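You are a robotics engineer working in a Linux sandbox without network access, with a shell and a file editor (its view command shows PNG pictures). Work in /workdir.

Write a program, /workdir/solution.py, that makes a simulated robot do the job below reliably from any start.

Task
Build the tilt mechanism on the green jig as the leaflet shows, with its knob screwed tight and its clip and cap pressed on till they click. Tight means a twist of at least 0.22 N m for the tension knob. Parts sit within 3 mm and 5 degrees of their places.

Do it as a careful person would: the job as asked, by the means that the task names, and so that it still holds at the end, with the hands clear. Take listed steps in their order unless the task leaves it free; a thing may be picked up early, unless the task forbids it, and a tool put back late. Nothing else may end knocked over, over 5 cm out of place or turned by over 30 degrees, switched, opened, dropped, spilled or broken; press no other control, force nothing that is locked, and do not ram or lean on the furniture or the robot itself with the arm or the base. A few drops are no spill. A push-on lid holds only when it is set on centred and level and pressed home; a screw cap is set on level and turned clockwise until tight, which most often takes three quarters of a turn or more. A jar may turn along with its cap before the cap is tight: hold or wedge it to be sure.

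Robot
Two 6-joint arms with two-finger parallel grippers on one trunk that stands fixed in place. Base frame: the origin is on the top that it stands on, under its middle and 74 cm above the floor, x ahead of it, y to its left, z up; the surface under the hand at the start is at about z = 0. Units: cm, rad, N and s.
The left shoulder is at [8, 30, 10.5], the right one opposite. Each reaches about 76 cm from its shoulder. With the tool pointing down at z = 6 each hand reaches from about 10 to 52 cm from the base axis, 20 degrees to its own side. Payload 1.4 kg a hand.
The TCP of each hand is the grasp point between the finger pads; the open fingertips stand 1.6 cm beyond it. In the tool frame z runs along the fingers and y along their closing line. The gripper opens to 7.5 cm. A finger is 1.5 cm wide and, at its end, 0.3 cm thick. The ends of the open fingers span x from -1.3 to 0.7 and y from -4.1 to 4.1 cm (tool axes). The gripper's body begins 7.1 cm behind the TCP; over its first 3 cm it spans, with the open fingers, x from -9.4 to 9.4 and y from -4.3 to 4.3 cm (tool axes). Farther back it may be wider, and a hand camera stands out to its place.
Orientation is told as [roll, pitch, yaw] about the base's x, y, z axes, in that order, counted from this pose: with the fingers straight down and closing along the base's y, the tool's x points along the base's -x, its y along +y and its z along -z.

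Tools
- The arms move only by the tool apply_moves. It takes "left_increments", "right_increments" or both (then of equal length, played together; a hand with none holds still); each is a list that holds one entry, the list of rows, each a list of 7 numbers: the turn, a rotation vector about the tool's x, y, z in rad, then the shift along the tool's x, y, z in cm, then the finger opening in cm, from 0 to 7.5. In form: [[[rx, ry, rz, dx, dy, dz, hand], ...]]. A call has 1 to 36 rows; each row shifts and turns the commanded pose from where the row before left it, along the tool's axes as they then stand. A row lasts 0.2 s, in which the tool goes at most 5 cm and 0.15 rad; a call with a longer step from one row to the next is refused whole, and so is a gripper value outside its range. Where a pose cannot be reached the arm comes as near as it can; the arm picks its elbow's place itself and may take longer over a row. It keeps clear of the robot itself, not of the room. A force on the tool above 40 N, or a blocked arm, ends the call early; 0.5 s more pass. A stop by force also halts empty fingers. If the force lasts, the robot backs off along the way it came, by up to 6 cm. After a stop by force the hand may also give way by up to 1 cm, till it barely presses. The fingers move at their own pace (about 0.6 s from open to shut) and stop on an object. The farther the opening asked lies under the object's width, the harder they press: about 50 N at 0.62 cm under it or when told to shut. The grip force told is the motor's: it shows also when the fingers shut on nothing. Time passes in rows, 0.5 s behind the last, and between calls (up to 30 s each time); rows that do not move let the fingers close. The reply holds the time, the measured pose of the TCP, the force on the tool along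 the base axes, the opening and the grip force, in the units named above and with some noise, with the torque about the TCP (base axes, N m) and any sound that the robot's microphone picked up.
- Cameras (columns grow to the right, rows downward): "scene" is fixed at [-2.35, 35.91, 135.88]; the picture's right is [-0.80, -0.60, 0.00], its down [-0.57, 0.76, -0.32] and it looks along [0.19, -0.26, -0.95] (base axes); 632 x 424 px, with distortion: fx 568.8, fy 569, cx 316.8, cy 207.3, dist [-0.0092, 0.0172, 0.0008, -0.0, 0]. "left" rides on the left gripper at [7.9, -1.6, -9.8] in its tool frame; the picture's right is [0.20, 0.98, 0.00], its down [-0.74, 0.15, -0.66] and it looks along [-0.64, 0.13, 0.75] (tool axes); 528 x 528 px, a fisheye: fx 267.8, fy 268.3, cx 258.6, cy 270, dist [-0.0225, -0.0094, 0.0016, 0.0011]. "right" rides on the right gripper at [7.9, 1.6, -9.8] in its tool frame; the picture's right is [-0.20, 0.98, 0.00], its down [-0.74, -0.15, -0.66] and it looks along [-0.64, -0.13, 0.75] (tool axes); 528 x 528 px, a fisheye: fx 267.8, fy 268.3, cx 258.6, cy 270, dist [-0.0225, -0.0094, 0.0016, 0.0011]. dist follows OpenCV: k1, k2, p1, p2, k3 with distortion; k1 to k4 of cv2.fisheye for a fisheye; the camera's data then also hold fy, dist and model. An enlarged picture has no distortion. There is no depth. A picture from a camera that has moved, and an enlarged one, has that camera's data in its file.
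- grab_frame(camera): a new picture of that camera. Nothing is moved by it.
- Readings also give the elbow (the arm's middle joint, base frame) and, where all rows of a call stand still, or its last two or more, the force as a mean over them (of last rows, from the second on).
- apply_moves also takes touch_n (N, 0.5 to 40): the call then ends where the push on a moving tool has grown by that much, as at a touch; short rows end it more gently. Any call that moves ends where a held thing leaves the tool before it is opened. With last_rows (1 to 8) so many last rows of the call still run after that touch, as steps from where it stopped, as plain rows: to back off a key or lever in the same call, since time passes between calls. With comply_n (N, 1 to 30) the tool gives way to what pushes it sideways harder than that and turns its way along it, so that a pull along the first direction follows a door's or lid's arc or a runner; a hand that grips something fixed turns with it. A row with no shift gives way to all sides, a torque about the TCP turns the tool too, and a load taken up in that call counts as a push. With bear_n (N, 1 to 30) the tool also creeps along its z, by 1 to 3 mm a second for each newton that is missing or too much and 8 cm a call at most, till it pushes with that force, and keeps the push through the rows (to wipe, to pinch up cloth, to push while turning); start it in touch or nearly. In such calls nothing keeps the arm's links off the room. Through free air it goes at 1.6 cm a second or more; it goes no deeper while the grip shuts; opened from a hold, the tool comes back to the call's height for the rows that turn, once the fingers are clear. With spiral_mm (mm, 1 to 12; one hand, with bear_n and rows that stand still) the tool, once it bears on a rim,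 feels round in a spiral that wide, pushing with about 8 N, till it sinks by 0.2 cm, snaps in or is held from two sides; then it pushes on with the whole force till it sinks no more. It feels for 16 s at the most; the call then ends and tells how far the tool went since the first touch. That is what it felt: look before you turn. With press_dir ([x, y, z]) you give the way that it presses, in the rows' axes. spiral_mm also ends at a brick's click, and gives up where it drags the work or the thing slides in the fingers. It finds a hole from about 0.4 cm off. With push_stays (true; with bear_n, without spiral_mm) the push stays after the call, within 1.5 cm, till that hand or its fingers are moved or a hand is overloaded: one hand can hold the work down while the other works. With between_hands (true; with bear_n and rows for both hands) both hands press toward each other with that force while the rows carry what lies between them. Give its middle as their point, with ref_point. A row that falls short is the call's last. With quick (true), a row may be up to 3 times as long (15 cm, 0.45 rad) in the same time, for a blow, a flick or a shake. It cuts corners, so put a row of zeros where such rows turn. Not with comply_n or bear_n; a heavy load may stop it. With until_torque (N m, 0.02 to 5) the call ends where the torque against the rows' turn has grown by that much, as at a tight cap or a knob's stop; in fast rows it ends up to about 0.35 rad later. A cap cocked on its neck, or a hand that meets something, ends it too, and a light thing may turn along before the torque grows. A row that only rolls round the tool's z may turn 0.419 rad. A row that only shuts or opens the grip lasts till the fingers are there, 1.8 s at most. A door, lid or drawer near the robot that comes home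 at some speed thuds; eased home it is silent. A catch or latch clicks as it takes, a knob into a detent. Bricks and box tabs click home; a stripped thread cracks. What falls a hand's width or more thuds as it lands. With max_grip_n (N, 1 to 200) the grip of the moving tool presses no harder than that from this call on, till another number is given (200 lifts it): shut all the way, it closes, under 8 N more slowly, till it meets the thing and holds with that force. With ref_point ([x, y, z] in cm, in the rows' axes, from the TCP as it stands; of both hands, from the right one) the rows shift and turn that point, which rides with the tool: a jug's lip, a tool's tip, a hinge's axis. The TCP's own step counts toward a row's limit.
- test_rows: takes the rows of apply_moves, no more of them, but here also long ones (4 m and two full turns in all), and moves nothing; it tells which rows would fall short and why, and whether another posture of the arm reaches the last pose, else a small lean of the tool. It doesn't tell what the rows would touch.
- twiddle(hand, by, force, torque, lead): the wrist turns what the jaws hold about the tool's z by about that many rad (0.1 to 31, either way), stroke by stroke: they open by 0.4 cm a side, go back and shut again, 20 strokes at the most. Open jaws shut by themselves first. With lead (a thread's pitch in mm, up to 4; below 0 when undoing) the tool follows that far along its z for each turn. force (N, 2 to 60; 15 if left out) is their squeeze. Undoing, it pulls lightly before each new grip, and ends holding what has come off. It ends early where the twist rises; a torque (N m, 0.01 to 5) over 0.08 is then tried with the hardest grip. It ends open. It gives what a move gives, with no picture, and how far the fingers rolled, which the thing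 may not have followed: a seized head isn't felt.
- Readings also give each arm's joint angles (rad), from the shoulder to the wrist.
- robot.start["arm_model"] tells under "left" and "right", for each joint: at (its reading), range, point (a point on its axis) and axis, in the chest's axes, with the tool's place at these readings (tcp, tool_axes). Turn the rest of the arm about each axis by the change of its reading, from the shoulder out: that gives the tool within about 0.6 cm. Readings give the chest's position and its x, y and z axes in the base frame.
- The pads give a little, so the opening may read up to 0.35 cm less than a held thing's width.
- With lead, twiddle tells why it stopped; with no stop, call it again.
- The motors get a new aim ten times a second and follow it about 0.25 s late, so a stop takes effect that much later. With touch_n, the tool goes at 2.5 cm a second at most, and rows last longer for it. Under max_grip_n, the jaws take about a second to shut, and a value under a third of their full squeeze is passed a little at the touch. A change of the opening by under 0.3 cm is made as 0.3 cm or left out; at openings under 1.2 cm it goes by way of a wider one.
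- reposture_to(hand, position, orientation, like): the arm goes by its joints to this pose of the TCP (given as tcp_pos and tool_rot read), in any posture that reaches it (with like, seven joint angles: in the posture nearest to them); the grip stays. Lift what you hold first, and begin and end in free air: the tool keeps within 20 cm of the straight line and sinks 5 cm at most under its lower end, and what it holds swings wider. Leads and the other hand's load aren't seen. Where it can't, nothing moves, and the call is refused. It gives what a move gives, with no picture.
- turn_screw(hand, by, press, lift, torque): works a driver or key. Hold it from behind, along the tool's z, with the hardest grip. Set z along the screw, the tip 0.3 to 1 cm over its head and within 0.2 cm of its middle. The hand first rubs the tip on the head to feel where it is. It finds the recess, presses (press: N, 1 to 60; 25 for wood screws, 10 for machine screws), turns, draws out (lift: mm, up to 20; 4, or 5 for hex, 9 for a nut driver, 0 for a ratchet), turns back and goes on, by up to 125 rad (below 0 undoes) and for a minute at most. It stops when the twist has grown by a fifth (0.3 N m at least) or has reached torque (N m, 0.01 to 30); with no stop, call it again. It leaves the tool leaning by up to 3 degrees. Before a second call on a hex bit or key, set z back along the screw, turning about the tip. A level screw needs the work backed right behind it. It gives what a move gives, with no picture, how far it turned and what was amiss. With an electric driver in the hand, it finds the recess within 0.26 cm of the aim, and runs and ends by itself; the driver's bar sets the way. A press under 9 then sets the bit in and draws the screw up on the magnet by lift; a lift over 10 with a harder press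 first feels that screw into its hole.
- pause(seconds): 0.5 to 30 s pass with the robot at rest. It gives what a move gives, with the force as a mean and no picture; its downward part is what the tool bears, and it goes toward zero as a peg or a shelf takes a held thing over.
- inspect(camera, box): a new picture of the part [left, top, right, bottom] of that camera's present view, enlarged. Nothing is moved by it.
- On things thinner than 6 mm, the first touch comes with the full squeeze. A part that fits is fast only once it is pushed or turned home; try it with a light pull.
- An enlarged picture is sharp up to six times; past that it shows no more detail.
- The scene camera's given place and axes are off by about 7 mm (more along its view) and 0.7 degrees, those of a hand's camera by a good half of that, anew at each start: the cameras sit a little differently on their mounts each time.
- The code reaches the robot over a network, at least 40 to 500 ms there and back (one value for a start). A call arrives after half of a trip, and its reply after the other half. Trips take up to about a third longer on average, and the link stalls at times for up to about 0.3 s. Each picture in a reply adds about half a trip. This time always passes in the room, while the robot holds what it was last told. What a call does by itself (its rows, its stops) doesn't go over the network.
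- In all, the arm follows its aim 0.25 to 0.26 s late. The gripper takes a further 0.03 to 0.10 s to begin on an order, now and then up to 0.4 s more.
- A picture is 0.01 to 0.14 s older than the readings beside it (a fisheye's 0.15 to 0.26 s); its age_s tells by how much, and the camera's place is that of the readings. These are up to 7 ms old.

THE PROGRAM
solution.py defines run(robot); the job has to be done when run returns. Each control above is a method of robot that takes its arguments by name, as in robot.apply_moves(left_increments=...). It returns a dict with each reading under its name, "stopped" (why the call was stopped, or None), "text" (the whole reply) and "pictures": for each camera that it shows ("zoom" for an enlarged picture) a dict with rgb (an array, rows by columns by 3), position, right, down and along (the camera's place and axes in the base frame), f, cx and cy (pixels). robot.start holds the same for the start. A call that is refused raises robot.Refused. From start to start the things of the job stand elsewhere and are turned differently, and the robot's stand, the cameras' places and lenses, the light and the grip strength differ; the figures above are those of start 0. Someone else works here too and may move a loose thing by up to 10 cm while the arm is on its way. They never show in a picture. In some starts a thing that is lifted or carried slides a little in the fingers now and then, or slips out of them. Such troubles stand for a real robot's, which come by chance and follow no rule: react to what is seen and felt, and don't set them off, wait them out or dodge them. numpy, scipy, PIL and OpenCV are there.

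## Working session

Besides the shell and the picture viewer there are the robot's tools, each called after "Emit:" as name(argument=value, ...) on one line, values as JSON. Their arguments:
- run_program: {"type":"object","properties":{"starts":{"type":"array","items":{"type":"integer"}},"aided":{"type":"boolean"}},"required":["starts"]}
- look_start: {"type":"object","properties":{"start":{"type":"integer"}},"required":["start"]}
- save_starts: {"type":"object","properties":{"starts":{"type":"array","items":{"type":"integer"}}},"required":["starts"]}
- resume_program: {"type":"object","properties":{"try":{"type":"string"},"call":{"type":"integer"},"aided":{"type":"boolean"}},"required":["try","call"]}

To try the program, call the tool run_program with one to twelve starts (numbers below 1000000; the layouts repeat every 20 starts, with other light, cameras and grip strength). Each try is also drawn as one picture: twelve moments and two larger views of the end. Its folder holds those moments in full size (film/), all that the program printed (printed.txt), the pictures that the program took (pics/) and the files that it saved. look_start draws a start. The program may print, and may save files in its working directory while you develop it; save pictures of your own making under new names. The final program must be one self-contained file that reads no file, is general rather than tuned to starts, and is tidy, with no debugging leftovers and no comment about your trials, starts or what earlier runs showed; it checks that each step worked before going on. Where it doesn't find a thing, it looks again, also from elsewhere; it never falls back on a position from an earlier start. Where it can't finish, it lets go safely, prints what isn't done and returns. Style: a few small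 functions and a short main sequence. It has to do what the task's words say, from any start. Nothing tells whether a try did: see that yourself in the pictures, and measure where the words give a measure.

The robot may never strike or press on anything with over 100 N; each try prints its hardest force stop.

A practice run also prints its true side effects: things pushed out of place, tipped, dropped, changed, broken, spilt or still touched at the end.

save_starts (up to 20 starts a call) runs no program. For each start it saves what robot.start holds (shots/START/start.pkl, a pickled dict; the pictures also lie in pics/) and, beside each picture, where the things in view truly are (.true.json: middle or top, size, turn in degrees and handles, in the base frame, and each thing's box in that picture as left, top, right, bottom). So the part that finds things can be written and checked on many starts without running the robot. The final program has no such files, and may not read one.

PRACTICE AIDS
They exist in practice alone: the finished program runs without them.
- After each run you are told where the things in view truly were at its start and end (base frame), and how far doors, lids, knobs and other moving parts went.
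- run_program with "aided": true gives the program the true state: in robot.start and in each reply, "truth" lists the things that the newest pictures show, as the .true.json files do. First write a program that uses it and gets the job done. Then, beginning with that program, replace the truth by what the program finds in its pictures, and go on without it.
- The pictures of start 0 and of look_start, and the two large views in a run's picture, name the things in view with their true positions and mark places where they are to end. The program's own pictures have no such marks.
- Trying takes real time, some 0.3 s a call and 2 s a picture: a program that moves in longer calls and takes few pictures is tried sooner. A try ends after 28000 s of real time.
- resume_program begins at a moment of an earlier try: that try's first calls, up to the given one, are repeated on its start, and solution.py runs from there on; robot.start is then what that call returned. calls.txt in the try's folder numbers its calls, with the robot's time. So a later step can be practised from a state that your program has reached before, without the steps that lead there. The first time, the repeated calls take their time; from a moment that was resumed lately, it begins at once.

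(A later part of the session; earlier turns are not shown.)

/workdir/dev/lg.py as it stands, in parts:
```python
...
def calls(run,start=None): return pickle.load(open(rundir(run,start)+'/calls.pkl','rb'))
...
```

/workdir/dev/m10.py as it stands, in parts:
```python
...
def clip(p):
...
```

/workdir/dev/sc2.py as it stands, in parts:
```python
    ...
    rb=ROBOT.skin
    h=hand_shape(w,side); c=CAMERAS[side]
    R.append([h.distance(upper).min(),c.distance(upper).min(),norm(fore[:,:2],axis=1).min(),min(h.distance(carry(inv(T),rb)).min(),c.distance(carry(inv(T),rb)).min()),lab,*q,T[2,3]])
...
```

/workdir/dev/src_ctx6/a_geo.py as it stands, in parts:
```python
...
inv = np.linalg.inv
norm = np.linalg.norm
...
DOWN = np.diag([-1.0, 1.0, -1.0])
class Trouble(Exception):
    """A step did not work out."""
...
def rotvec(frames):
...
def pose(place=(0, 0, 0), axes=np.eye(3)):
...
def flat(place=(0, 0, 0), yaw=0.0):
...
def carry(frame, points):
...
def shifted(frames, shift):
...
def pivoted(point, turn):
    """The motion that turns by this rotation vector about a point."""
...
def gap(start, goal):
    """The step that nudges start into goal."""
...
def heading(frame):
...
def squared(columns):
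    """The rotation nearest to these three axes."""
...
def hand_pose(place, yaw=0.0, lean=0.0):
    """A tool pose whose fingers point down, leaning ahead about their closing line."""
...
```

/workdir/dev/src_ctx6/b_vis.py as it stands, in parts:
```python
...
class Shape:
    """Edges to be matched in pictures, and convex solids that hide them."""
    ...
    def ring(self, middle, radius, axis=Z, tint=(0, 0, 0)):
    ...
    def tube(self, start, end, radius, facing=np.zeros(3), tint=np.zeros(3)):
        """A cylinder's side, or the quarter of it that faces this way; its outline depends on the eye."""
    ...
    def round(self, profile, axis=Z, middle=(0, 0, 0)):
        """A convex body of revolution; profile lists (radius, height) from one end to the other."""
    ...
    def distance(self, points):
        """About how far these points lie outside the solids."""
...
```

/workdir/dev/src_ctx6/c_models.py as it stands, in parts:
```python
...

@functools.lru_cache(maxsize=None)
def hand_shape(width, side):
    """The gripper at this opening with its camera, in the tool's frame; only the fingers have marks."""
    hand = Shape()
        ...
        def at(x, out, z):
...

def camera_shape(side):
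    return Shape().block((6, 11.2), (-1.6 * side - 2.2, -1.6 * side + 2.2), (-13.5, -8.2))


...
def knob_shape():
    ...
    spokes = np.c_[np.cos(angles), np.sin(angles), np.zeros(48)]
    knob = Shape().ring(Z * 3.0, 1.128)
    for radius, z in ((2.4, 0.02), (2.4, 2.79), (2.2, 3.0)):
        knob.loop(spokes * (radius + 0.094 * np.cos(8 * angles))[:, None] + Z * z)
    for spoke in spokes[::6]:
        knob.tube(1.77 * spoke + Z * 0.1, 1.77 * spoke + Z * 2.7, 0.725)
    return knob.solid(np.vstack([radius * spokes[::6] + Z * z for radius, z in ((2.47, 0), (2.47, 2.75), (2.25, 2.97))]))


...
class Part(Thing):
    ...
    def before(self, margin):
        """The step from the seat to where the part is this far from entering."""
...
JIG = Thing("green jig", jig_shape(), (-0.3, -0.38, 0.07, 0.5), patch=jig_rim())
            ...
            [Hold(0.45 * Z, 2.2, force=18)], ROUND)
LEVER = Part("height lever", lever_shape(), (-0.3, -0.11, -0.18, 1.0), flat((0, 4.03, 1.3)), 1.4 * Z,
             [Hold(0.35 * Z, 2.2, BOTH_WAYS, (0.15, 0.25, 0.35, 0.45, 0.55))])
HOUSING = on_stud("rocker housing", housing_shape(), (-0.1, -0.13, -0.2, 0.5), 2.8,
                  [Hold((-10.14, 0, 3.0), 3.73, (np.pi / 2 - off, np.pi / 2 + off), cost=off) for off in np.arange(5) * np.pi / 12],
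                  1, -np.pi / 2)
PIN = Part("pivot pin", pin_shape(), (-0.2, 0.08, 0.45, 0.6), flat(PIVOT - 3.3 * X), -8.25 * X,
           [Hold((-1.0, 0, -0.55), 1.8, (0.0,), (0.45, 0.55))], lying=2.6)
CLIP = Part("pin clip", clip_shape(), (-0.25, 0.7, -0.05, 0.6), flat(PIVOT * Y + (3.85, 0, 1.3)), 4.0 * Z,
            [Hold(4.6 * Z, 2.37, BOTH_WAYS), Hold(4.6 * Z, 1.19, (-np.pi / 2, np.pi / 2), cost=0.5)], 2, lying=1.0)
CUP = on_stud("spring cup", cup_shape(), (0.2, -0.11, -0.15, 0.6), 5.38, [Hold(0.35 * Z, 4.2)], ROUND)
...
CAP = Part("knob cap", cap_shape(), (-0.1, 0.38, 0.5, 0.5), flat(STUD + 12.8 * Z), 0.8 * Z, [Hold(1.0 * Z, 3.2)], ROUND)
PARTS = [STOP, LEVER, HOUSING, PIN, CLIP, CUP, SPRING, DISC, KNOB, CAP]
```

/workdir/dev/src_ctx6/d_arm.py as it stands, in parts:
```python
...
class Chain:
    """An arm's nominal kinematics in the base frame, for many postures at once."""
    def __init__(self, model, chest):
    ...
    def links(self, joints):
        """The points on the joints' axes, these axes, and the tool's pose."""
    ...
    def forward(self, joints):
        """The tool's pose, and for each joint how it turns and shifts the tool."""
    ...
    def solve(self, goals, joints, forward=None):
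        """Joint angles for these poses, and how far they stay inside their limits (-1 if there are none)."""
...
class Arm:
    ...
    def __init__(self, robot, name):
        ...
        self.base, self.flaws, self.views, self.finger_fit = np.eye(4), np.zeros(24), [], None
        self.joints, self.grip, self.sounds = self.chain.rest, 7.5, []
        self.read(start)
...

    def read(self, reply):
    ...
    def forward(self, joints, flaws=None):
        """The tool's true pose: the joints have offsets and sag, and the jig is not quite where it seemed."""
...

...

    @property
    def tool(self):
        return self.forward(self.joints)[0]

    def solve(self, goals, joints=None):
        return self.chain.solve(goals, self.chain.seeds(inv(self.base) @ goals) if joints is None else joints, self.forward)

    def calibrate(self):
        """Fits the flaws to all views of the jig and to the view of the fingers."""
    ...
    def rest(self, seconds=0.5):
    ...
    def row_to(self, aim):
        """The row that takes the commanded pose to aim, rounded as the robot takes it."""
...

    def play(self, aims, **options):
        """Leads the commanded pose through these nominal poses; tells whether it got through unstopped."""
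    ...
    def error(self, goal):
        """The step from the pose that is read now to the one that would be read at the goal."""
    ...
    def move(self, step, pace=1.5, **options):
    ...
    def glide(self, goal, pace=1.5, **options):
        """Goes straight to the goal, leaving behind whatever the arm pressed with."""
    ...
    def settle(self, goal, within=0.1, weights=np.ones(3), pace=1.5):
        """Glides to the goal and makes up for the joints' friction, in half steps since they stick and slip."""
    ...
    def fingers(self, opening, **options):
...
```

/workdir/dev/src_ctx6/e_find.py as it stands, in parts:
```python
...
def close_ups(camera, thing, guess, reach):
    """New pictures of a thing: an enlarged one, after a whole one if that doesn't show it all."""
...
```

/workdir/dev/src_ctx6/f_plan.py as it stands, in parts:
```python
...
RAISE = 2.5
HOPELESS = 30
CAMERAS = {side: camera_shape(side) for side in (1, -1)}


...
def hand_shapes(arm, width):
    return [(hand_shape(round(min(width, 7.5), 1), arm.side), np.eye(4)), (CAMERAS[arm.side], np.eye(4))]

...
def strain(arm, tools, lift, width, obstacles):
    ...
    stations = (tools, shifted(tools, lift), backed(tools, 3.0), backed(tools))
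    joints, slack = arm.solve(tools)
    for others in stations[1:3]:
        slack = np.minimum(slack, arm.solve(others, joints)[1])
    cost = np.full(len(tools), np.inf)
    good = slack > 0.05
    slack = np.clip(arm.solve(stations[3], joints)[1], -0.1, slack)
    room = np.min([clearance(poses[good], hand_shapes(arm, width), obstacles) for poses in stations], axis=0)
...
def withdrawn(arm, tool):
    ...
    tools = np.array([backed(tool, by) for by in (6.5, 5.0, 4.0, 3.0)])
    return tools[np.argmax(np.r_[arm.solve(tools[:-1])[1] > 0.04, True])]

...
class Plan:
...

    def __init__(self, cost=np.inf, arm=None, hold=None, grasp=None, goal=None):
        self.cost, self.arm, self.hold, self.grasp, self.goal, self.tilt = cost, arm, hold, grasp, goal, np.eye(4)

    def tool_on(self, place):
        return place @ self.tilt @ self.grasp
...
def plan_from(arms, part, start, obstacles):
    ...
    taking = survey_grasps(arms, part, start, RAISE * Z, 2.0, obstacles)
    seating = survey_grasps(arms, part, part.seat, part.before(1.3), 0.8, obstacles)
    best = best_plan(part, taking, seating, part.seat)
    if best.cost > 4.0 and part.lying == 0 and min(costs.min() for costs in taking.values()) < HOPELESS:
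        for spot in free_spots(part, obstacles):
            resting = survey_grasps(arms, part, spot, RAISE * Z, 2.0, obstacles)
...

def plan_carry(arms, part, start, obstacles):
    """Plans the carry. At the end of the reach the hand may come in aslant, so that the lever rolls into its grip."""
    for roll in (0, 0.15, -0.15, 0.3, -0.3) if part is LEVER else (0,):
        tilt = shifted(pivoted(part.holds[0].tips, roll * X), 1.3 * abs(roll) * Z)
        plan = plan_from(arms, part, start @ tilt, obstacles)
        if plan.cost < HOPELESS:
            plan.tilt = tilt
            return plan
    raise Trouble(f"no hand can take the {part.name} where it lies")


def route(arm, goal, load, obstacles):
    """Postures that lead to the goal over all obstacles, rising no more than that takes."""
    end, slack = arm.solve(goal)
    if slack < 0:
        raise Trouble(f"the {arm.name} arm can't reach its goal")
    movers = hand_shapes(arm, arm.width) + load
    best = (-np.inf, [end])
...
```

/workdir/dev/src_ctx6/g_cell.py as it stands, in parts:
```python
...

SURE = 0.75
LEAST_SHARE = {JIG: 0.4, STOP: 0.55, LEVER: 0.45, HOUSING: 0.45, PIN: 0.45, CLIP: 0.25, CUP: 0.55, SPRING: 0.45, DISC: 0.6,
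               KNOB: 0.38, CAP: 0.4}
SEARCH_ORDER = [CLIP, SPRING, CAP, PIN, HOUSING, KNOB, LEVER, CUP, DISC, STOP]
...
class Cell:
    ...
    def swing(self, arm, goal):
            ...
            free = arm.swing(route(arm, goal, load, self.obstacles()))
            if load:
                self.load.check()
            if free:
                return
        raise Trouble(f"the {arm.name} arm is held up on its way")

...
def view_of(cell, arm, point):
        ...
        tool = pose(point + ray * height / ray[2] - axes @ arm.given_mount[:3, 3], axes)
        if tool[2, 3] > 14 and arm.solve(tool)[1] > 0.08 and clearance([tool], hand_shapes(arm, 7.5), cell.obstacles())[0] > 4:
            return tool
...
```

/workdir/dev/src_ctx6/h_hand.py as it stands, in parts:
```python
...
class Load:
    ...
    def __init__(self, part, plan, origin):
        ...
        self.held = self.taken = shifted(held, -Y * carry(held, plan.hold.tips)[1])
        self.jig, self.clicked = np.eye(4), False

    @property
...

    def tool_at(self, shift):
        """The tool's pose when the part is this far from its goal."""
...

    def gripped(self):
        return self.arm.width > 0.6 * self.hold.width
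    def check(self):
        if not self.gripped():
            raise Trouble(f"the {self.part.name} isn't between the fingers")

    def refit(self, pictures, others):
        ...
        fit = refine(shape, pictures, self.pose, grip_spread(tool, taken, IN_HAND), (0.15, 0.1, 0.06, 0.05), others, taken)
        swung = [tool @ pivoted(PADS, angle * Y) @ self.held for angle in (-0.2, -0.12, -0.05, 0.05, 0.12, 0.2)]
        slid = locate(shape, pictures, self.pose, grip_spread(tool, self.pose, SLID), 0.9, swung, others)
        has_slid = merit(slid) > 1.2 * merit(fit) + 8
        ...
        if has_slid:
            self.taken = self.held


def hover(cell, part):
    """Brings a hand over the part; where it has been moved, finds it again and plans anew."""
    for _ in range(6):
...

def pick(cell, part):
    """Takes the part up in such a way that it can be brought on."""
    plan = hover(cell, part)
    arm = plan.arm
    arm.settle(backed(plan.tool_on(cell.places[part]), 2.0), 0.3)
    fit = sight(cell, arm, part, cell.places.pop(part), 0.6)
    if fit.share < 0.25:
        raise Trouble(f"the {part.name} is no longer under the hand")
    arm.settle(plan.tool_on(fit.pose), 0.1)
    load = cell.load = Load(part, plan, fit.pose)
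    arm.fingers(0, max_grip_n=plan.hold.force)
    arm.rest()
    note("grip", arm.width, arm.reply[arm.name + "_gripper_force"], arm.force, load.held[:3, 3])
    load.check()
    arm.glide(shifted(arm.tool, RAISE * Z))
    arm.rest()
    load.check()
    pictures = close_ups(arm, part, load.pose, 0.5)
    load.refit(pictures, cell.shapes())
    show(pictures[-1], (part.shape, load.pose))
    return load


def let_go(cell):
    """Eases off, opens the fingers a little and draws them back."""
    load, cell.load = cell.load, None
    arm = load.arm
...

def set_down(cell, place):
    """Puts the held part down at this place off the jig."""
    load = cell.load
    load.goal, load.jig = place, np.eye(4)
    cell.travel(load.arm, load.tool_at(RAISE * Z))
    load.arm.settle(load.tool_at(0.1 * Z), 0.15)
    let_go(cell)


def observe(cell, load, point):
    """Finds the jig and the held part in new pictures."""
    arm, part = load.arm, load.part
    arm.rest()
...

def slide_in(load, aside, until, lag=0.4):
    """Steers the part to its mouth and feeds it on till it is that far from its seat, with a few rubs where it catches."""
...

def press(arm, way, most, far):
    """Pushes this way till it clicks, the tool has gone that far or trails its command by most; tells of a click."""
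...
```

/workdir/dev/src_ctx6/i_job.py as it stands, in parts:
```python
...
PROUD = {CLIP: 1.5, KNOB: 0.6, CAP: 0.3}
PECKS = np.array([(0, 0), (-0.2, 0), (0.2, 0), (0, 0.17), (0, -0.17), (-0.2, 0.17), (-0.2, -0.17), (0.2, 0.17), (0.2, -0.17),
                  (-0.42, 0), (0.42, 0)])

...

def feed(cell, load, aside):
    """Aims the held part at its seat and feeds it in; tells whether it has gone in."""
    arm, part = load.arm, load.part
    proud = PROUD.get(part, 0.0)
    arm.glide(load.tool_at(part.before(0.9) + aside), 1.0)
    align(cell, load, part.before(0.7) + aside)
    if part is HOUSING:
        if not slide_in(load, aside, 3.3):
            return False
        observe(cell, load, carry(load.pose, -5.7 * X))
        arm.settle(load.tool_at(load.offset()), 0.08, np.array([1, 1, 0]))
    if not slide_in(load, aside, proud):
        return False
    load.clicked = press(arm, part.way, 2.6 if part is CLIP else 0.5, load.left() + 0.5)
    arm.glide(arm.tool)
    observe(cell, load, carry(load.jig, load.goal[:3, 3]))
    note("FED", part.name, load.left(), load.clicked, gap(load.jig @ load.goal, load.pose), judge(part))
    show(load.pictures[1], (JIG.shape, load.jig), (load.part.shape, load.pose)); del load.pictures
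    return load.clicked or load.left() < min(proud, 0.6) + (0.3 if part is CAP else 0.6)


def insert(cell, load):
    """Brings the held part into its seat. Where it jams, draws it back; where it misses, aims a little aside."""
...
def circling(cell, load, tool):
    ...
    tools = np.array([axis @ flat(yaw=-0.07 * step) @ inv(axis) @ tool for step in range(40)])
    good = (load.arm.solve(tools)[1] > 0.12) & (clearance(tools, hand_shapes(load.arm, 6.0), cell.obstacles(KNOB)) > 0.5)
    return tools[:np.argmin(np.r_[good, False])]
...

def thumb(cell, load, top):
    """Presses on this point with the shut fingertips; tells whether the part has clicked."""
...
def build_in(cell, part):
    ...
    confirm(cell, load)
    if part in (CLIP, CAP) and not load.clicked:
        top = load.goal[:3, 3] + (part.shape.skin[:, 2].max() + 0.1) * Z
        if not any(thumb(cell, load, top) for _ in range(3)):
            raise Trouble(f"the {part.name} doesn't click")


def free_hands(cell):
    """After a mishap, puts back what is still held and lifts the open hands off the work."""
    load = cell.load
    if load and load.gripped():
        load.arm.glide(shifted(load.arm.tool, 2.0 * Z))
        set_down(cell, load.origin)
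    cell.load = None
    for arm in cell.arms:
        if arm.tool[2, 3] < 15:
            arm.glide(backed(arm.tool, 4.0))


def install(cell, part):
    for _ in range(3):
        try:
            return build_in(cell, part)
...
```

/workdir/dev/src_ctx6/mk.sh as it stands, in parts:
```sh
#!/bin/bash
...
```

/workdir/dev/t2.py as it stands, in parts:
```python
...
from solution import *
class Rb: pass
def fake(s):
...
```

```bash
cd /workdir/src; python3 - <<'EOF'
import re
def sub(f, a, b, n=1):
    s = open(f).read()
    assert s.count(a) >= 1, (f, a)
    if n == 1: assert s.count(a) == 1, (f, a, s.count(a))
    open(f, 'w').write(s.replace(a, b))

# models
sub('c_models.py', '''def camera_shape(side):
''', '''@functools.lru_cache(maxsize=None)
def camera_shape(side):
''')
sub('c_models.py', '''    knob = Shape().ring(Z * 3.0, 1.128)
    for radius, z in ((2.4, 0.02), (2.4, 2.79), (2.2, 3.0)):''', '''    knob = Shape().ring(Z * 3.0, 1.11)
    for radius, z in ((2.37, 0.02), (2.37, 2.79), (2.17, 3.0)):''')
sub('c_models.py', 'knob.tube(1.77 * spoke + Z * 0.1, 1.77 * spoke + Z * 2.7, 0.725)', 'knob.tube(1.74 * spoke + Z * 0.1, 1.74 * spoke + Z * 2.7, 0.725)')
sub('c_models.py', 'flat((0, 4.03, 1.3)), 1.4 * Z,', 'flat((0.08, 4.07, 1.3)), 1.15 * Z,')
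sub('c_models.py', 'cost=0.5)], 2, lying=1.0)', 'cost=0.12)], 2, lying=1.0)')
sub('f_plan.py', 'CAMERAS = {side: camera_shape(side) for side in (1, -1)}\n', '')
sub('f_plan.py', '(CAMERAS[arm.side], np.eye(4))', '(camera_shape(arm.side), np.eye(4))')

# arm
sub('d_arm.py', 'self.joints, self.grip, self.sounds = self.chain.rest, 7.5, []', 'self.joints, self.grip, self.sounds, self.taboos = self.chain.rest, 7.5, [], []')
sub('d_arm.py', '''    def calibrate(self):''', '''    def reach(self, goals, joints=None):
        """Like solve, with less slack near a straight elbow, near the robot's body and near poses that have failed."""
        joints, slack = self.solve(goals, joints)
        points, _, tools = self.chain.links(joints)
        shoulder, elbow, wrist = (points[..., joint, :] for joint in (1, 2, 4))
        upper = np.concatenate([np.linspace(shoulder - 6 * Z, shoulder, 3), np.linspace(shoulder, elbow, 8)])
        upper = ((upper - tools[..., :3, 3])[..., None, :] @ tools[..., :3, :3])[..., 0, :]
        room = np.min([hand_shape(6.0, self.side).distance(upper).min(axis=0) - 5.5,
                       camera_shape(self.side).distance(upper).min(axis=0) - 3.5,
                       norm(np.linspace(elbow, wrist, 8)[..., :2], axis=-1).min(axis=0) - 11], axis=0)
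        novelty = [norm(gap(taboo, goals) * [12, 12, 12, 1, 1, 1], axis=-1) / 50 for taboo in self.taboos]
        return joints, np.min([slack, joints[..., 2] - 0.33, room / 20, *novelty], axis=0)

    def calibrate(self):''')
sub('f_plan.py', '''    joints, slack = arm.solve(tools)
    for others in stations[1:3]:
        slack = np.minimum(slack, arm.solve(others, joints)[1])''', '''    joints, slack = arm.reach(tools)
    for others in stations[1:3]:
        slack = np.minimum(slack, arm.reach(others, joints)[1])''')
sub('f_plan.py', 'slack = np.clip(arm.solve(stations[3], joints)[1], -0.1, slack)', 'slack = np.clip(arm.reach(stations[3], joints)[1], -0.1, slack)')
sub('f_plan.py', 'np.r_[arm.solve(tools[:-1])[1] > 0.04, True]', 'np.r_[arm.reach(tools[:-1])[1] > 0.04, True]')
sub('f_plan.py', '''    seating = survey_grasps(arms, part, part.seat, part.before(1.3), 0.8, obstacles)
''', '''    seating = survey_grasps(arms, part, part.seat, part.before(1.3), 0.8, obstacles)
    seating = {(arm, hold): costs + 25 * hold.cost ** 2 for (arm, hold), costs in seating.items()}
''')
sub('f_plan.py', '''    if slack < 0:
        raise''', '''    if slack < 0:
        arm.taboos.append(goal)
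        raise''')
sub('g_cell.py', '''        raise Trouble(f"the {arm.name} arm is held up on its way")''', '''        arm.taboos.append(goal)
        raise Trouble(f"the {arm.name} arm is held up on its way")''')
sub('g_cell.py', 'arm.solve(tool)[1] > 0.08 and', 'arm.reach(tool)[1] > 0.08 and')
sub('g_cell.py', 'joints, slack = arm.solve(tools)', 'joints, slack = arm.reach(tools)')
sub('i_job.py', 'load.arm.solve(tools)[1] > 0.12', 'load.arm.reach(tools)[1] > 0.12')
EOF
./mk.sh z_all.py; cd ../dev; sed -i 's/CAMERAS\[side\]/camera_shape(side)/' sc2.py; (python3 t2.py 0 1 2 3 4 5 6 7 8 9 > t2a.txt &  python3 t2.py 10 11 12 13 14 15 16 17 18 19 > t2b.txt; wait); cat t2a.txt t2b.txt; grep -h ' refit' ../runs/023_*/notes.txt | head -3
```

```text
 0 stop 0.2l15|leve 1.6l25|hous 4.2l-25* 0.7l45|pin 1.5r45|clip 1.0r35|cup 1.2r35|spri 3.1r-25|disc 1.0r35|knob 0.4r35|cap 1.4r45 8
 1 stop 0.1l5|leve 1.4l25|hous 0.7l35|pin 1.5l45|clip 1.6l55|cup 1.0l35|spri 1.2r45|disc 0.9l35|knob 0.5r45|cap 1.6l45 6
 2 stop 0.1l5|leve 3.6l15 1.5l15|hous 0.9l35|pin 3.4r45|clip 1.1l35|cup 1.2r45|spri 1.2r45|disc 1.1r45|knob 0.5r45|cap 1.5l45 6
 3 stop 0.1l5|leve 1.7l15|hous 3.9l-15* 0.6l35|pin 1.5l45|clip 1.1l45|cup 1.1l35|spri 1.2r45|disc 1.1r45|knob 0.5r45|cap 1.6l45 8
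 4 stop 0.3l25|leve 1.4l25|hous 1.4r55|pin 1.5r45|clip 1.0r35|cup 1.2r35|spri 1.0r35|disc 0.9r35|knob 0.4r35|cap 2.1l55 6
 5 stop 0.1l5|leve 1.2l15|hous 3.8l5* 0.5l35|pin 1.5l45|clip 1.6l55|cup 1.2r45|spri 1.0l35|disc 1.1r45|knob 0.4l35|cap 1.5l45 7
 6 stop 0.1l5|leve 4.8l45|hous 4.3l25* 1.5l35|pin 1.5r45|clip 2.3l45*|cup 1.1l35|spri 1.2r45|disc 1.5r35|knob 0.5r45|cap 2.1r55 8
 7 stop 0.2l15|leve 1.7l25|hous 0.7l45|pin 1.5r45|clip 1.0r35|cup 1.3r25|spri 1.0r35|disc 0.9r35|knob 0.4r35|cap 10.9r65 21
 8 stop 0.1l5|leve 3.7l15 1.6l15|hous 1.0l35|pin 1.8l45|clip 1.7l45|cup 1.5l45|spri 1.7r55|disc 0.9l35|knob 0.5r45|cap 1.7l45 6
 9 stop 0.2l15|leve 3.6l15 1.6l15|hous 0.7l35|pin 1.5l45|clip 0.9l25|cup 1.1l35|spri 1.7l55|disc 1.0r45|knob 0.5r45|cap 3.7l-5 1.5l45 8
10 stop 0.1l5|leve 3.7l15 1.5l15|hous 1.7l35|pin 1.6r45|clip 2.8r65|cup 1.2r45|spri 1.0l35|disc 0.9l35|knob 0.5r45|cap 1.6l45 6
11 stop 0.1l5|leve 1.2l15|hous 0.8l35|pin 1.5r45|clip 2.3l45*|cup 1.1l45|spri 1.2r45|disc 1.0r45|knob 1.8l55|cap 4.0l-15 1.5l45 7
12 stop 0.1l5|leve 1.6l15|hous 0.7l35|pin 3.6r55|clip 2.5l45*|cup 1.1l35|spri 1.7r55|disc 1.0l45|knob 0.5r45|cap 1.8l45 6
13 stop 0.1l5|leve 2.8l15|hous 4.2l-5* 0.6l35|pin 1.5r45|clip 2.7l55*|cup 1.0l35|spri 1.2r45|disc 1.0l45|knob 0.5r45|cap 1.9l45 7
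14 stop 0.1l5|leve 2.4l15|hous 3.6l25|pin 1.6r45|clip 2.8r65|cup 1.2r45|spri 1.0l35|disc 1.0r45|knob 0.5l45|cap 1.5l45 5
15 stop 0.2l15|leve 1.7l25|hous 1.0r55|pin 1.8r45|clip 1.0r35|cup 1.2r35|spri 1.1r35|disc 0.9r35|knob 0.4r35|cap 2.3r55 6
16 stop 0.3l25|leve 3.6l15 1.6l15|hous 3.3l35*|pin 1.5l45|clip 1.6l55|cup 1.3r45|spri 1.0l35|disc 0.9l35|knob 0.5r45|cap 2.1r55 6
17 stop 0.1l5|leve 1.7l15|hous 0.4l35|pin 1.6l45|clip 2.8r65|cup 1.3r45|spri 1.0l35|disc 1.0r45|knob 3.3l65|cap 1.5l45 6
18 stop 0.2l15|leve 3.3l15 1.4r25|hous 3.7l-5* 1.2l45|pin 1.5r45|clip 1.1r35|cup 1.2r35|spri 3.4r65|disc 0.9r35|knob 3.0r-25|cap 1.9r55 7
19 stop 0.1l5|leve 1.5l15|hous 0.4l35|pin 1.5r45|clip 1.1r45|cup 1.1r25|spri 1.1r35|disc 2.8r-25|knob 0.4r35|cap 3.2l55 6
 111    refit 0.63 30.16 [0.01 -0.09 -0.05 -0.04 0.01 -0.05] slid 0.77 37.90 [0.11 -0.47 -0.11 -0.00 0.01 -0.14] 
 116    refit 0.72 70.69 [0.02 -0.11 -0.04 -0.05 0.01 -0.03] slid 0.78 75.00 [0.07 -0.25 -0.09 -0.04 0.02 -0.06] 
 120    refit 0.77 75.71 [0.02 -0.14 -0.03 -0.05 0.01 -0.03] slid 0.82 78.79 [0.15 -0.11 -0.15 -0.05 0.01 -0.03] 
```

```bash
cd /workdir/dev; grep -E 'plan knob cap' ../runs/023_start127/notes.txt; cat > t9.py <<'EOF'
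from t2 import *
cell=fake(7)
for p in PARTS[:-1]: cell.places[p]=p.seat
print(carry(inv(cell.base),cell.places[CAP][:3,3]))
ob=cell.obstacles(CAP)
for arm in cell.arms:
    t=hold_costs(arm,CAP.holds[0],cell.places[CAP],RAISE*Z,2.0,ob); s=hold_costs(arm,CAP.holds[0],CAP.seat,CAP.before(1.3),0.8,ob)
    print(arm.name,t.min(0).round(1),s.min(0).round(1))
EOF
python3 t9.py
```

```text
 643 plan knob cap 3.72 left 3.20 0.79 0.15 [-18.00 -4.00 0.00] [0.00 0.00 0.00]
 665 plan knob cap 1.51 right 3.20 1.05 0.45 [0.00 -6.20 12.80] [0.00 0.00 0.00]
[16.5 28.2  0. ]
left [inf inf inf inf inf inf inf inf inf inf] [inf inf inf inf inf inf inf inf 1.6 2.1]
right [inf inf inf inf inf inf inf inf inf  9.] [4.6 inf inf inf inf 4.2 2.  1.2 1.4 1.9]
```

```bash
cd /workdir/dev; python3 sc2.py; cat sc.py; cat > t9.py <<'EOF'
from lg import *
for run in glob.glob('/workdir/runs/0[12][389]_start*'):
    st,L=pickle.load(open(run+'/calls.pkl','rb'))
    ch={n:Chain(st['arm_model'][n],pose(st['chest position'],squared(st['chest axes']))) for n in ('left','right')}
    R=[]
    for n,kw,r in L:
        for h,side in (('left',1),('right',-1)):
            if h+'_increments' in kw:
                q=np.delete(r[h+'_joint angles'],2); pts,ax,T=ch[h].links(q)
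                upper=carry(inv(T),np.linspace(pts[1]-6*Z,pts[1],3).tolist()+np.linspace(pts[1],pts[2],8).tolist())
                R.append([hand_shape(6.0,side).distance(upper).min(),camera_shape(side).distance(upper).min(),norm(np.linspace(pts[2],pts[4],8)[:,:2],axis=1).min(),'meet the' in r['text']])
    R=np.array(R); print(run[-12:],R[R[:,3]==0].min(0)[:3].round(1),R[R[:,3]==1].round(1)[:2].tolist())
EOF
python3 t9.py
```

```text
(5, 3.5, 10, 1) missed 7 lost 51 of 556
(5.5, 3.5, 11, 1) missed 6 lost 60 of 556
(6, 4, 12, 1) missed 3 lost 79 of 556
(6, 4, 12, 2) missed 2 lost 109 of 556
(7, 5, 13, 2) missed 0 lost 134 of 556
[[ 6.   9.9 23.2  1.6  1.  -0.6 -0.6  2.5  1.2  1.8  1.6  5.6]
 [ 6.7 10.1 18.3  3.4  1.   1.2 -0.4  2.6  0.9  1.8 -1.4  2.3]
 [ 5.5 10.1 30.2  1.4  1.   0.4 -0.6  2.4  1.3  1.4  1.3  8.3]
 [ 5.9  6.4 29.9  1.2  1.   0.4 -0.6  2.4  1.3  1.3 -1.5  7.1]
 [ 6.2 11.7 13.7  2.8  1.   1.4 -0.3  2.5  1.   2.1 -1.4  5.6]
 [ 6.4 10.8 25.5  1.5  1.   0.8  0.   2.4  1.1  1.2  0.6  4. ]]
0 [6.2 6.7]
1 [10.1 11.7]
2 [ 3.2  3.6  5.3  5.7  5.7  7.   9.8 13.7 18.3]
from lg import *
import re
P=pickle.load(open(rundir(24)+'/probe.pkl','rb')); st,L=calls(24)
ch={s:Chain(st['arm_model'][n],pose(st['chest position'],squared(st['chest axes']))) for s,n in ((1,'left'),(-1,'right'))}
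D=[]
for side,Q,w,text in P:
    if 'every row' in text: D.append((side,Q[-1],w,0)); continue
    if 'body' not in text: print(text[:200]); continue
    k=int(re.search(r'row (\d+)',text)[1])-1
    D.append((side,Q[k],w,1)); D.append((side,Q[k-1],w,0))
def seg(p,a,b):
    t=np.clip((p-a)@(b-a)/((b-a)@(b-a)),0,1); return norm(p-a-t[:,None]*(b-a),axis=1)
F=[]
for side,q,w,lab in D:
    pts,ax,T=ch[side].links(q); h=carry(T,hand_shape(w,side).skin); c=carry(T,CAMERAS[side].skin)
    f=[]
    for p in (h,c):
        f+=[seg(p,np.array([6,30*side,0.]),np.array([6,30*side,10.])).min(),seg(p,pts[1],pts[2]).min(),seg(p,np.array([0,0,0.]),np.array([0,0,60.])).min(), seg(p,pts[2],pts[3]).min()]
    F.append(f+[lab,*q,T[2,3],norm(T[:2,3]-pts[0,:2])])
F=np.array(F); pickle.dump((D,F),open('sc.pkl','wb'))
B=F[F[:,8]==1]; G=F[F[:,8]==0]; print(len(B),len(G))
print('clear minima',np.percentile(G[:,:8],[0,1,3],axis=0))
for b in B[np.argsort(B[:,:8].min(1))][::4]: print(b[:8].round(1),b[9:].round(1))
018_start101 [18.3  8.1 21.6] []
018_start100 [18.1  8.1 21.4] []
023_start124 [11.7  7.2 20.5] []
023_start125 [ 3.9  3.8 15.2] [[7.7, 5.9, 29.4, 1.0], [8.9, 4.1, 29.5, 1.0]]
019_start114 [19.9  9.6 27.6] []
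018_start107 [18.3  8.1 21.6] []
018_start105 [18.2  8.2 21.3] []
023_start121 [11.3  5.4 16.4] []
023_start127 [ 4.1  7.3 18.1] []
019_start116 [19.8  9.6 27.4] []
018_start104 [18.2  8.2 21.6] []
019_start112 [19.9  9.6 27.6] []
023_start122 [10.8  8.3 13.7] []
019_start111 [19.8  9.6 27.5] []
023_start126 [12.1  8.  14.4] []
019_start118 [19.8  9.6 27.6] []
019_start113 [19.9  9.6 27.6] []
018_start109 [18.1  8.1 21.5] []
023_start123 [11.1  5.6 15.4] []
023_start120 [ 5.3  6.4 15. ] []
019_start119 [17.7  7.9 27.2] []
019_start115 [19.8  9.6 27.4] []
019_start117 [19.9  9.6 27.7] []
018_start106 [18.   8.  21.5] []
019_start110 [19.9  9.6 27.6] []
018_start108 [18.1  8.1 21.5] []
018_start103 [18.1  8.1 21.4] []Traceback (most recent call last):
  File "/workdir/dev/t9.py", line 12, in <module>
    R=np.array(R); print(run[-12:],R[R[:,3]==0].min(0)[:3].round(1),R[R[:,3]==1].round(1)[:2].tolist())
                                     ~^^^^^
IndexError: too many indices for array: array is 1-dimensional, but 2 were indexed
```

```bash
cd /workdir; cat src/z_probe.py | head -20; grep -nE 'meet the|TROUBLE| plan |CHECKPOINT' runs/023_start125/notes.txt | cut -c1-200 | tail -24
```

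```text
def job(robot):
    cell = Cell(robot); rng = np.random.default_rng(1); out = []
    for n in range(700):
        arm = cell.arms[n % 2]
        while True:
            r, b = rng.uniform(9, 30), rng.uniform(-1.9, 1.2) * arm.side
            goal = hand_pose((8 + r * np.cos(b), 30 * arm.side + r * np.sin(b), rng.uniform(2, 14)), b + rng.uniform(-2.6, 2.6), rng.uniform(-0.65, 0.7))
            q, slack = arm.solve(goal)
            if slack > 0.03: break
        mid = q.copy(); mid[1:3] = arm.joints[1:3]
        Q = np.vstack([np.linspace(arm.joints, mid, 9)[1:], np.linspace(mid, q, 29)[1:]])
        T = arm.chain.forward(np.vstack([arm.joints, Q]))[0]; w = float(rng.choice([2.0, 4.0, 6.0, 7.5]))
        rows = [[*rotvec(inv(a) @ c).tolist(), *(inv(a) @ c)[:3, 3].tolist(), w] for a, c in zip(T, T[1:])]
        try: text = robot.test_rows(**{arm.name + "_increments": [rows]})["text"]
        except Exception as e: text = 'REFUSED ' + str(e)
        out.append((arm.side, Q, w, text))
    _pk.dump(out, open('probe.pkl', 'wb'))
51:  89 CHECKPOINT rubber stop
52:  89 plan rubber stop 0.05 left 2.20 -0.51 0.05 [0.00 7.40 1.30] [0.00 0.00 0.00]
58: 105 CHECKPOINT rubber stop held
80: 131 CHECKPOINT height lever
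81: 131 plan height lever 1.19 left 2.20 0.28 0.15 [0.00 4.03 1.30] [0.00 0.00 0.00]
91: 157 CHECKPOINT height lever held
116: 185 CHECKPOINT rocker housing
117: 185 plan rocker housing 3.64 left 3.73 -2.68 0.15 [-22.00 0.00 0.00] [0.00 0.00 0.00]
123: 202    >> apply_moves left hand out of reach, approached as far as the arm can: row 17 (row 17: the arm would meet the robot's body; short by 0.1 cm and 0.052 rad)
124: 203    >> apply_moves left hand out of reach, approached as far as the arm can: row 5 (row 5: the arm would meet the robot's body; short by 0.2 cm and 0.105 rad)
125: 203 TROUBLE the left arm is held up on its way
127: 215 plan rocker housing 3.69 left 3.73 -2.68 0.15 [-22.00 0.00 0.00] [0.00 0.00 0.00]
132: 221 plan rocker housing 4.16 left 3.73 -2.65 0.15 [-22.00 0.00 0.00] [0.00 0.00 0.00]
139: 246 TROUBLE the rocker housing isn't between the fingers
142: 251 plan rocker housing 4.21 left 3.73 -1.89 0.05 [-22.00 0.00 0.00] [0.00 0.00 0.00]
145: 257    >> apply_moves left hand out of reach, approached as far as the arm can: row 3 (row 3: the arm would meet the robot's body; short by 1.2 cm and 0.0 rad)
146: 258    >> apply_moves left hand out of reach, approached as far as the arm can: row 1 (row 1: the arm would meet the robot's body; short by 0.7 cm and 0.0 rad)
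147: 259    >> apply_moves left hand out of reach, approached as far as the arm can: row 1 (row 1: the arm would meet the robot's body; short by 0.7 cm and 0.0 rad)
148: 260    >> apply_moves left hand out of reach, approached as far as the arm can: row 1 (row 1: the arm would meet the robot's body; short by 0.7 cm and 0.0 rad)
150: 263    >> apply_moves left hand out of reach, approached as far as the arm can: row 1 (row 1: the arm would meet the robot's body; short by 1.0 cm and 0.0 rad)
152: 265 TROUBLE the rocker housing isn't between the fingers
```

```bash
cd /workdir/dev; python3 - <<'EOF'
import pickle
P=pickle.load(open('/workdir/runs/024_start125/probe.pkl','rb'))
seen=set()
for s,Q,w,t in P:
    k=t[:25]
    if k not in seen and len(seen)<5: seen.add(k); print(repr(t[:500]))
EOF
cd /workdir; for p in 'rubber stop' 'height lever' 'rocker housing' 'pivot pin' 'pin clip' 'spring cup' 'tension spring' 'thrust disc' 'tension knob' 'knob cap'; do echo -n "$p: "; cat runs/023_*/notes.txt | awk -v p="$p" '/ plan /{on=index($0,p)>0} on && / refit /{print $3}' | sort -n | awk '{a[NR]=$1} END{print a[1], a[int(NR*.1)+1], a[int(NR/2)+1], a[NR], NR}'; done; echo; for p in 'rubber stop' 'height lever' 'rocker housing' 'pivot pin' 'pin clip' 'spring cup' 'tension spring' 'thrust disc' 'tension knob' 'knob cap'; do echo -n "$p: "; cat runs/023_*/notes.txt | grep " sight $p" | awk '{printf "%s ", $5}'; echo; done
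```

```text
'every row is in reach'
"right hand would fall short: row 36 (row 36: the arm would meet the robot's body; short by 1.0 cm and 0.017 rad; no clear posture reaches the last pose from here; it does with the tool turned by [-0.227, -0.105, -0.07] rad about the base axes)"
"left hand would fall short: row 16, 17, 18, 19, 20, 21, 22, 23, 24, 25, 26, 27, 28, 29, 30, 31, 32, 33, 34, 35, 36 (row 16: the arm would meet the robot's body; short by 0.6 cm and 0.017 rad; no clear posture reaches the last pose from here)"
rubber stop: 0.57 0.71 0.81 0.98 32
height lever: 0.21 0.61 0.74 0.87 54
rocker housing: 0.21 0.33 0.37 0.93 116
pivot pin: 0.46 0.73 0.80 0.96 31
pin clip: 0.60 0.69 0.75 0.83 22
spring cup: 0.40 0.68 0.76 0.88 20
tension spring: 0.17 0.17 0.38 0.71 19
thrust disc: 0.70 0.74 0.86 0.99 17
tension knob: 0.14 0.72 0.75 0.78 22
knob cap: 0.86 0.87 0.90 0.96 25

rubber stop: 0.96 0.97 0.97 0.98 0.97 0.98 0.98 1.00 0.93 0.96 0.95 0.96 0.97 0.98 0.95 0.97 
height lever: 0.70 0.76 0.57 0.58 0.59 0.55 0.72 0.67 0.72 0.73 0.77 0.66 0.81 0.76 0.54 0.77 0.49 0.65 
rocker housing: 0.82 0.85 0.88 0.86 0.86 0.84 0.89 0.83 0.77 0.78 0.74 0.39 0.89 0.78 0.88 0.76 0.72 0.74 0.81 0.87 0.90 
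pivot pin: 0.86 0.73 0.85 0.76 0.81 0.75 0.84 0.75 0.86 0.69 0.84 0.72 
pin clip: 0.64 0.84 0.59 0.92 0.60 0.67 0.61 0.76 0.59 0.58 0.61 0.65 0.81 
spring cup: 0.89 0.94 0.88 0.93 0.91 0.88 0.86 0.96 0.88 0.95 
tension spring: 0.63 0.77 0.68 0.72 0.58 0.76 0.83 0.80 0.69 0.73 0.84 
thrust disc: 0.91 0.94 1.00 0.97 0.97 0.88 0.99 0.98 0.99 0.95 
tension knob: 0.72 0.35 0.76 0.39 0.75 0.66 0.72 0.32 0.73 0.39 
knob cap: 0.85 0.76 0.91 0.84 0.87 0.83 0.93 0.92 0.89 0.81 0.97 0.92 0.87 
```

```bash
cd /workdir/src; cat > /workdir/dev/ed.py <<'EOF'
def sub(f, a, b, n=1):
    f = '/workdir/src/' + f
    s = open(f).read()
    assert s.count(a) >= 1, (f, a)
    if n == 1: assert s.count(a) == 1, (f, a, s.count(a))
    open(f, 'w').write(s.replace(a, b))
def redo(f, head, new):
    """replace a whole top-level def/class, or a method if head is indented"""
    import re
    f = '/workdir/src/' + f
    s = open(f).read(); i = s.index(head); assert s.count(head) == 1, head
    ind = len(head) - len(head.lstrip())
    m = re.compile(r'\n\n+(?= {0,%d}\S)' % ind).search(s, i)
    j = m.start() if m else len(s.rstrip('\n'))
    open(f, 'w').write(s[:i] + new.strip('\n') + s[j:] if new.strip() else s[:i].rstrip('\n') + s[j:])
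EOF
PYTHONPATH=/workdir/dev python3 - <<'EOF'
from ed import *
sub('d_arm.py', '.min(axis=0) - 5.5,', '.min(axis=0) - 2.5,')
sub('d_arm.py', '.min(axis=0) - 3.5,', '.min(axis=0) - 2.5,')
sub('d_arm.py', '.min(axis=0) - 11]', '.min(axis=0) - 9]')
sub('d_arm.py', '''    def play(self, aims, **options):''', '''    def can_take(self, tools):
        """Asks the robot whether the arm can go through these poses; if not, it keeps away from them from now on."""
        aim, postures = self.aim, self.solve(np.array(tools))[0]
        postures = np.vstack([np.linspace(self.joints, postures[0], 16)[1:-1], postures])
        rows = [self.row_to(tool)[0] for tool in self.chain.forward(postures)[0]]
        self.aim = aim
        if "short" in self.robot.test_rows(**{self.name + "_increments": [rows]})["text"]:
            self.taboos += tools
            note("TABOO", self.name, tools[0][:3, 3])
            return False
        return True

    def play(self, aims, **options):''')
redo('f_plan.py', 'def plan_carry(', '''
def plan_carry(arms, part, start, obstacles):
    """Plans the carry. At the end of the reach the hand may come in aslant, so that the lever rolls into its grip."""
    for roll in (0, 0.15, -0.15, 0.3, -0.3) if part is LEVER else (0,):
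        tilt = shifted(pivoted(part.holds[0].tips, roll * X), 1.3 * abs(roll) * Z)
        for _ in range(8):
            plan = plan_from(arms, part, start @ tilt, obstacles)
            if plan.cost > HOPELESS:
                break
            plan.tilt = tilt
            ends = ((plan.tool_on(start), RAISE * Z), (plan.goal @ plan.grasp, plan.lift))
            if all(plan.arm.can_take([withdrawn(plan.arm, tool), tool, shifted(tool, lift)]) for tool, lift in ends):
                return plan
    raise Trouble(f"no hand can take the {part.name} where it lies")
''')
sub('f_plan.py', '''    def __init__(self, cost=np.inf, arm=None, hold=None, grasp=None, goal=None):
        self.cost, self.arm, self.hold, self.grasp, self.goal, self.tilt = cost, arm, hold, grasp, goal, np.eye(4)
''', '''    def __init__(self, cost=np.inf, arm=None, hold=None, grasp=None, goal=None):
        self.cost, self.arm, self.hold, self.grasp, self.goal = cost, arm, hold, grasp, goal
        self.tilt, self.lift = np.eye(4), RAISE * Z
''')
sub('f_plan.py', '''    best = best_plan(part, taking, seating, part.seat)
''', '''    best = best_plan(part, taking, seating, part.seat)
    best.lift = part.before(1.3)
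''')
sub('g_cell.py', '''        if tool[2, 3] > 14 and arm.reach(tool)[1] > 0.08 and clearance([tool], hand_shapes(arm, 7.5), cell.obstacles())[0] > 4:
''', '''        room = min(clearance([tool], hand_shapes(arm, 7.5), cell.obstacles())[0], tool[2, 3] - 10)
        if room > 4 and arm.reach(tool)[1] > 0.08 and arm.can_take([tool]):
''')

# hand
sub('h_hand.py', '''        self.jig, self.clicked = np.eye(4), False
''', '''        self.jig, self.grasp, self.arm.sounds = np.eye(4), inv(held), []
''')
sub('h_hand.py', '''    def tool_at(self, shift):''', '''    @property
    def clicked(self):
        """Whether the part has snapped in, and hasn't popped out again."""
        return "snap" in "".join(self.arm.sounds).split("pop")[-1]

    def tool_at(self, shift):''')
redo('h_hand.py', '    def gripped(self):', '')
sub('h_hand.py', '''        if not self.gripped():
            raise''', '''        if not 0.8 * self.hold.width - 0.1 < self.arm.width < self.hold.width + 0.4:
            raise''')
sub('h_hand.py', '''        swung = [tool @ pivoted(PADS, angle * Y) @ self.held for angle in (-0.2, -0.12, -0.05, 0.05, 0.12, 0.2)]
''', '''        angles = (0.05, 0.12, 0.2, 0.3, 0.42, 0.55, 0.7, 0.85)[:8 if self.part.size > 4 else 3]
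        swung = [tool @ pivoted(PADS, angle * way) @ self.held for angle in angles for way in (Y, -Y)]
''')
sub('h_hand.py', '''            self.taken = self.held

''', '''            self.taken = self.held
        if norm(rotvec(self.grasp @ self.held)) > 0.35:
            raise Trouble(f"the {self.part.name} has swung round in the fingers")

''')
redo('h_hand.py', 'def pick(', '''
def pick(cell, part):
    """Takes the part up in such a way that it can be brought on."""
    plan = hover(cell, part)
    arm, place = plan.arm, cell.places.pop(part)
    for back, within in ((2.0, 0.3), (0.0, 0.1)):
        arm.settle(backed(plan.tool_on(place), back), within)
        fit = sight(cell, arm, part, place, 0.6)
        if fit.share < 0.25 or norm(gap(place, fit.pose)[3:]) > 1.0:
            raise Trouble(f"the {part.name} is no longer under the hand")
        place = fit.pose
    arm.settle(plan.tool_on(place), 0.2)
    load = Load(part, plan, place)
    arm.fingers(0, max_grip_n=plan.hold.force)
    arm.rest()
    note("grip", arm.width, arm.reply[arm.name + "_gripper_force"], arm.force, load.held[:3, 3])
    load.check()
    cell.load = load
    arm.glide(shifted(arm.tool, RAISE * Z))
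    arm.rest()
    load.check()
    pictures = close_ups(arm, part, load.pose, 0.5)
    load.refit(pictures, cell.shapes())
    show(pictures[-1], (part.shape, load.pose))
    return load
''')
redo('h_hand.py', 'def set_down(', '''
def set_down(cell, place):
    """Puts the held part down at this place off the jig; where it has swung, the table turns it back."""
    load = cell.load
    hanging = -carry(place @ load.grasp @ load.held, load.part.shape.skin)[:, 2].min()
    if hanging > 0.7:
        load.held, held = inv(load.grasp), load.held
    load.goal, load.jig = place, np.eye(4)
    cell.travel(load.arm, load.tool_at((RAISE + max(0.0, hanging)) * Z))
    load.arm.settle(load.tool_at(0.1 * Z), 0.15)
    let_go(cell)
'''.replace("load.held, held = inv(load.grasp), load.held", "load.held = inv(load.grasp)"))
redo('h_hand.py', 'def slide_in(', '''
def slide_in(load, aside, until):
    """Steers the part to its mouth and feeds it on till it is that far from its seat, with a few rubs where it catches."""
    arm, way = load.arm, load.part.way
    ahead, lag = arm.error(shifted(arm.tool, way))[3:], 0.4 + 0.45 * norm(way[:2])
    hanging, rubs = min(0.0, gap(arm.reading, arm.aim)[3:] @ ahead), 0
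    for _ in range(70):
        load.check()
        left, behind = load.left(), gap(arm.reading, arm.aim)[3:] @ ahead - hanging
        note("   push", left, "lag", behind, "off", gap(load.jig @ load.goal, load.pose), arm.force, arm.width)
        if left < until + 0.1 or (behind > lag and rubs >= (1 if left < until + 0.3 else 2 if left > load.part.mouth - 0.4 else 6)):
            break
        if behind > lag:
            rub(arm, ahead / norm(ahead), 1.57 * rubs + 0.5 * (rubs // 2), 0.3 + 0.04 * rubs)
            rubs += 1
        elif left > load.part.mouth + 0.1:
            arm.move(np.r_[0, 0, 0, 0.2 * ahead] + 0.6 * arm.error(load.tool_at(aside - left * way)), 0.3)
        else:
            arm.move(np.r_[0, 0, 0, ahead * min(0.5, lag + 0.15 - behind)], 0.3)
    return left < until + 0.5
''')
redo('h_hand.py', 'def press(', '''
def press(load, most, far):
    """Pushes the part's way till it clicks, the tool has gone that far or trails its command by most."""
    arm, way = load.arm, load.part.way
    start, ahead = arm.tool, arm.error(shifted(arm.tool, way))[3:]
    for _ in range(30):
        behind, gone = gap(arm.reading, arm.aim)[3:] @ ahead, gap(start, arm.tool)[3:] @ way
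        note("   press", gone, far, "lag", behind, "off", gap(start, arm.tool), arm.force, arm.width)
        if behind > most or gone > far or load.clicked or not arm.move(np.r_[0, 0, 0, ahead * 0.3], 0.3):
            break
''')
sub('g_cell.py', '''            if load:
                self.load.check()
''', '''            if load and arm.width < EMPTY:
                raise Trouble(f"the {self.load.part.name} has slipped out of the fingers")
''')
sub('g_cell.py', 'SURE = 0.75\n', 'SURE = 0.75\nEMPTY = 0.3\n')

# job
sub('i_job.py', '''PECKS = np.array([(0, 0), (-0.2, 0), (0.2, 0), (0, 0.17), (0, -0.17), (-0.2, 0.17), (-0.2, -0.17), (0.2, 0.17), (0.2, -0.17),
                  (-0.42, 0), (0.42, 0)])''', '''PUSH = {PIN: 1.2, CLIP: 2.3, CAP: 1.3}
PECKS = 0.16 * np.array(sorted(itertools.product(range(-3, 4), range(-2, 3)), key=lambda at: np.hypot(0.8 * at[0], at[1]))[:17])''')
redo('i_job.py', 'def feed(', '''
def feed(cell, load, aside):
    """Aims the held part at its seat and feeds it in; tells whether it has gone in."""
    arm, part = load.arm, load.part
    proud = PROUD.get(part, 0.0)
    arm.glide(load.tool_at(part.before(0.9) + aside), 1.0)
    align(cell, load, part.before(0.7) + aside)
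    for station in (part.mouth - 1.0, 3.3) if part is HOUSING else ():
        slide_in(load, aside, station)
        observe(cell, load, carry(load.pose, -5.7 * X))
        if load.left() > station + 0.6:
            return False
        arm.settle(load.tool_at(load.offset()), 0.08, np.array([1, 1, 0]))
    if not slide_in(load, aside, proud):
        return False
    press(load, PUSH.get(part, 0.5), load.left() + 0.5)
    arm.glide(arm.tool)
    observe(cell, load, carry(load.jig, load.goal[:3, 3]))
    note("FED", part.name, load.left(), load.clicked, gap(load.jig @ load.goal, load.pose), judge(part))
    show(load.pictures[1], (JIG.shape, load.jig), (load.part.shape, load.pose)); del load.pictures
    return load.clicked or load.left() < min(proud, 0.6) + (0.3 if part is CAP else 0.6)
''')
redo('i_job.py', 'def thumb(', '''
def thumb(cell, load):
    """Presses on the part's top with the shut fingertips."""
    arm, top = load.arm, load.goal[:3, 3] + load.part.shape.skin[:, 2].max() * Z
    yaw = heading(arm.tool @ pose(axes=DOWN))
    tools = np.array([load.jig @ hand_pose(top, yaw, lean) @ pose(-TIPS) for lean in np.arange(0.05, 0.6, 0.05)])
    tool = tools[np.argmin(strain(arm, tools, Z, 0.0, cell.obstacles(load.part)) + 0.1 * np.arange(len(tools)))]
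    arm.fingers(0)
    arm.glide(shifted(tool, 2.5 * Z))
    arm.settle(shifted(tool, 1.3 * Z), 0.1)
    press(load, PUSH[load.part] + 0.5, 2.5)
    note("THUMB", load.clicked, gap(tool, arm.tool))
    arm.glide(shifted(arm.tool, 2.0 * Z))
    arm.glide(withdrawn(arm, arm.tool))
''')
sub('i_job.py', '''    if part in (CLIP, CAP) and not load.clicked:
        top = load.goal[:3, 3] + (part.shape.skin[:, 2].max() + 0.1) * Z
        if not any(thumb(cell, load, top) for _ in range(3)):
            raise Trouble(f"the {part.name} doesn't click")
''', '''    if part in (CLIP, CAP):
        for _ in range(2):
            if not load.clicked:
                thumb(cell, load)
        if not load.clicked:
            raise Trouble(f"the {part.name} doesn't click")
''')
redo('i_job.py', 'def free_hands(', '''
def free_hands(cell):
    """After a mishap, puts back what is still held and lifts the open hands off the work."""
    load = cell.load
    if load and load.arm.width > EMPTY:
        inside = norm(load.offset() + load.left() * load.part.way) < 3 and load.left() < load.part.mouth + 1
        load.arm.glide(shifted(load.arm.tool, (load.left() - load.part.mouth - 1.5) * load.part.way if inside else Z), 0.7)
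        set_down(cell, load.origin)
    cell.load = None
    for arm in cell.arms:
        if arm.grip == 0:
            arm.fingers(arm.width + 1.0, max_grip_n=200)
        if arm.tool[2, 3] < 15:
            arm.glide(withdrawn(arm, arm.tool))
''')
sub('i_job.py', '''    for _ in range(3):
        try:''', '''    for _ in range(5):
        try:''')
EOF
./mk.sh z_all.py; cd ../dev; sed -i 's/^class Rb: pass/class Rb:\n    def test_rows(s,**k): return dict(text="ok")/' t2.py; python3 t2.py 5 7; python3 -c "
from lg import *
print(PECKS)"
```

```text
 5 stop 0.1l5|leve 1.2l15|hous 3.4l-5* 0.5l35|pin 1.5l45|clip 1.6l55|cup 1.2r45|spri 1.0l35|disc 1.1r45|knob 0.4l35|cap 1.5l45 7
 7 stop 0.2l15|leve 1.7l25|hous 0.7l45|pin 1.5r45|clip 1.0r35|cup 1.2r35|spri 1.0r35|disc 0.9r35|knob 0.4r35|cap 4.5l-15 1.4r45 7
[[ 0.    0.  ]
 [-0.16  0.  ]
 [ 0.16  0.  ]
 [ 0.   -0.16]
 [ 0.    0.16]
 [-0.16 -0.16]
 [-0.16  0.16]
 [ 0.16 -0.16]
 [ 0.16  0.16]
 [-0.32  0.  ]
 [ 0.32  0.  ]
 [-0.32 -0.16]
 [-0.32  0.16]
 [ 0.32 -0.16]
 [ 0.32  0.16]
 [ 0.   -0.32]
 [ 0.    0.32]]
```

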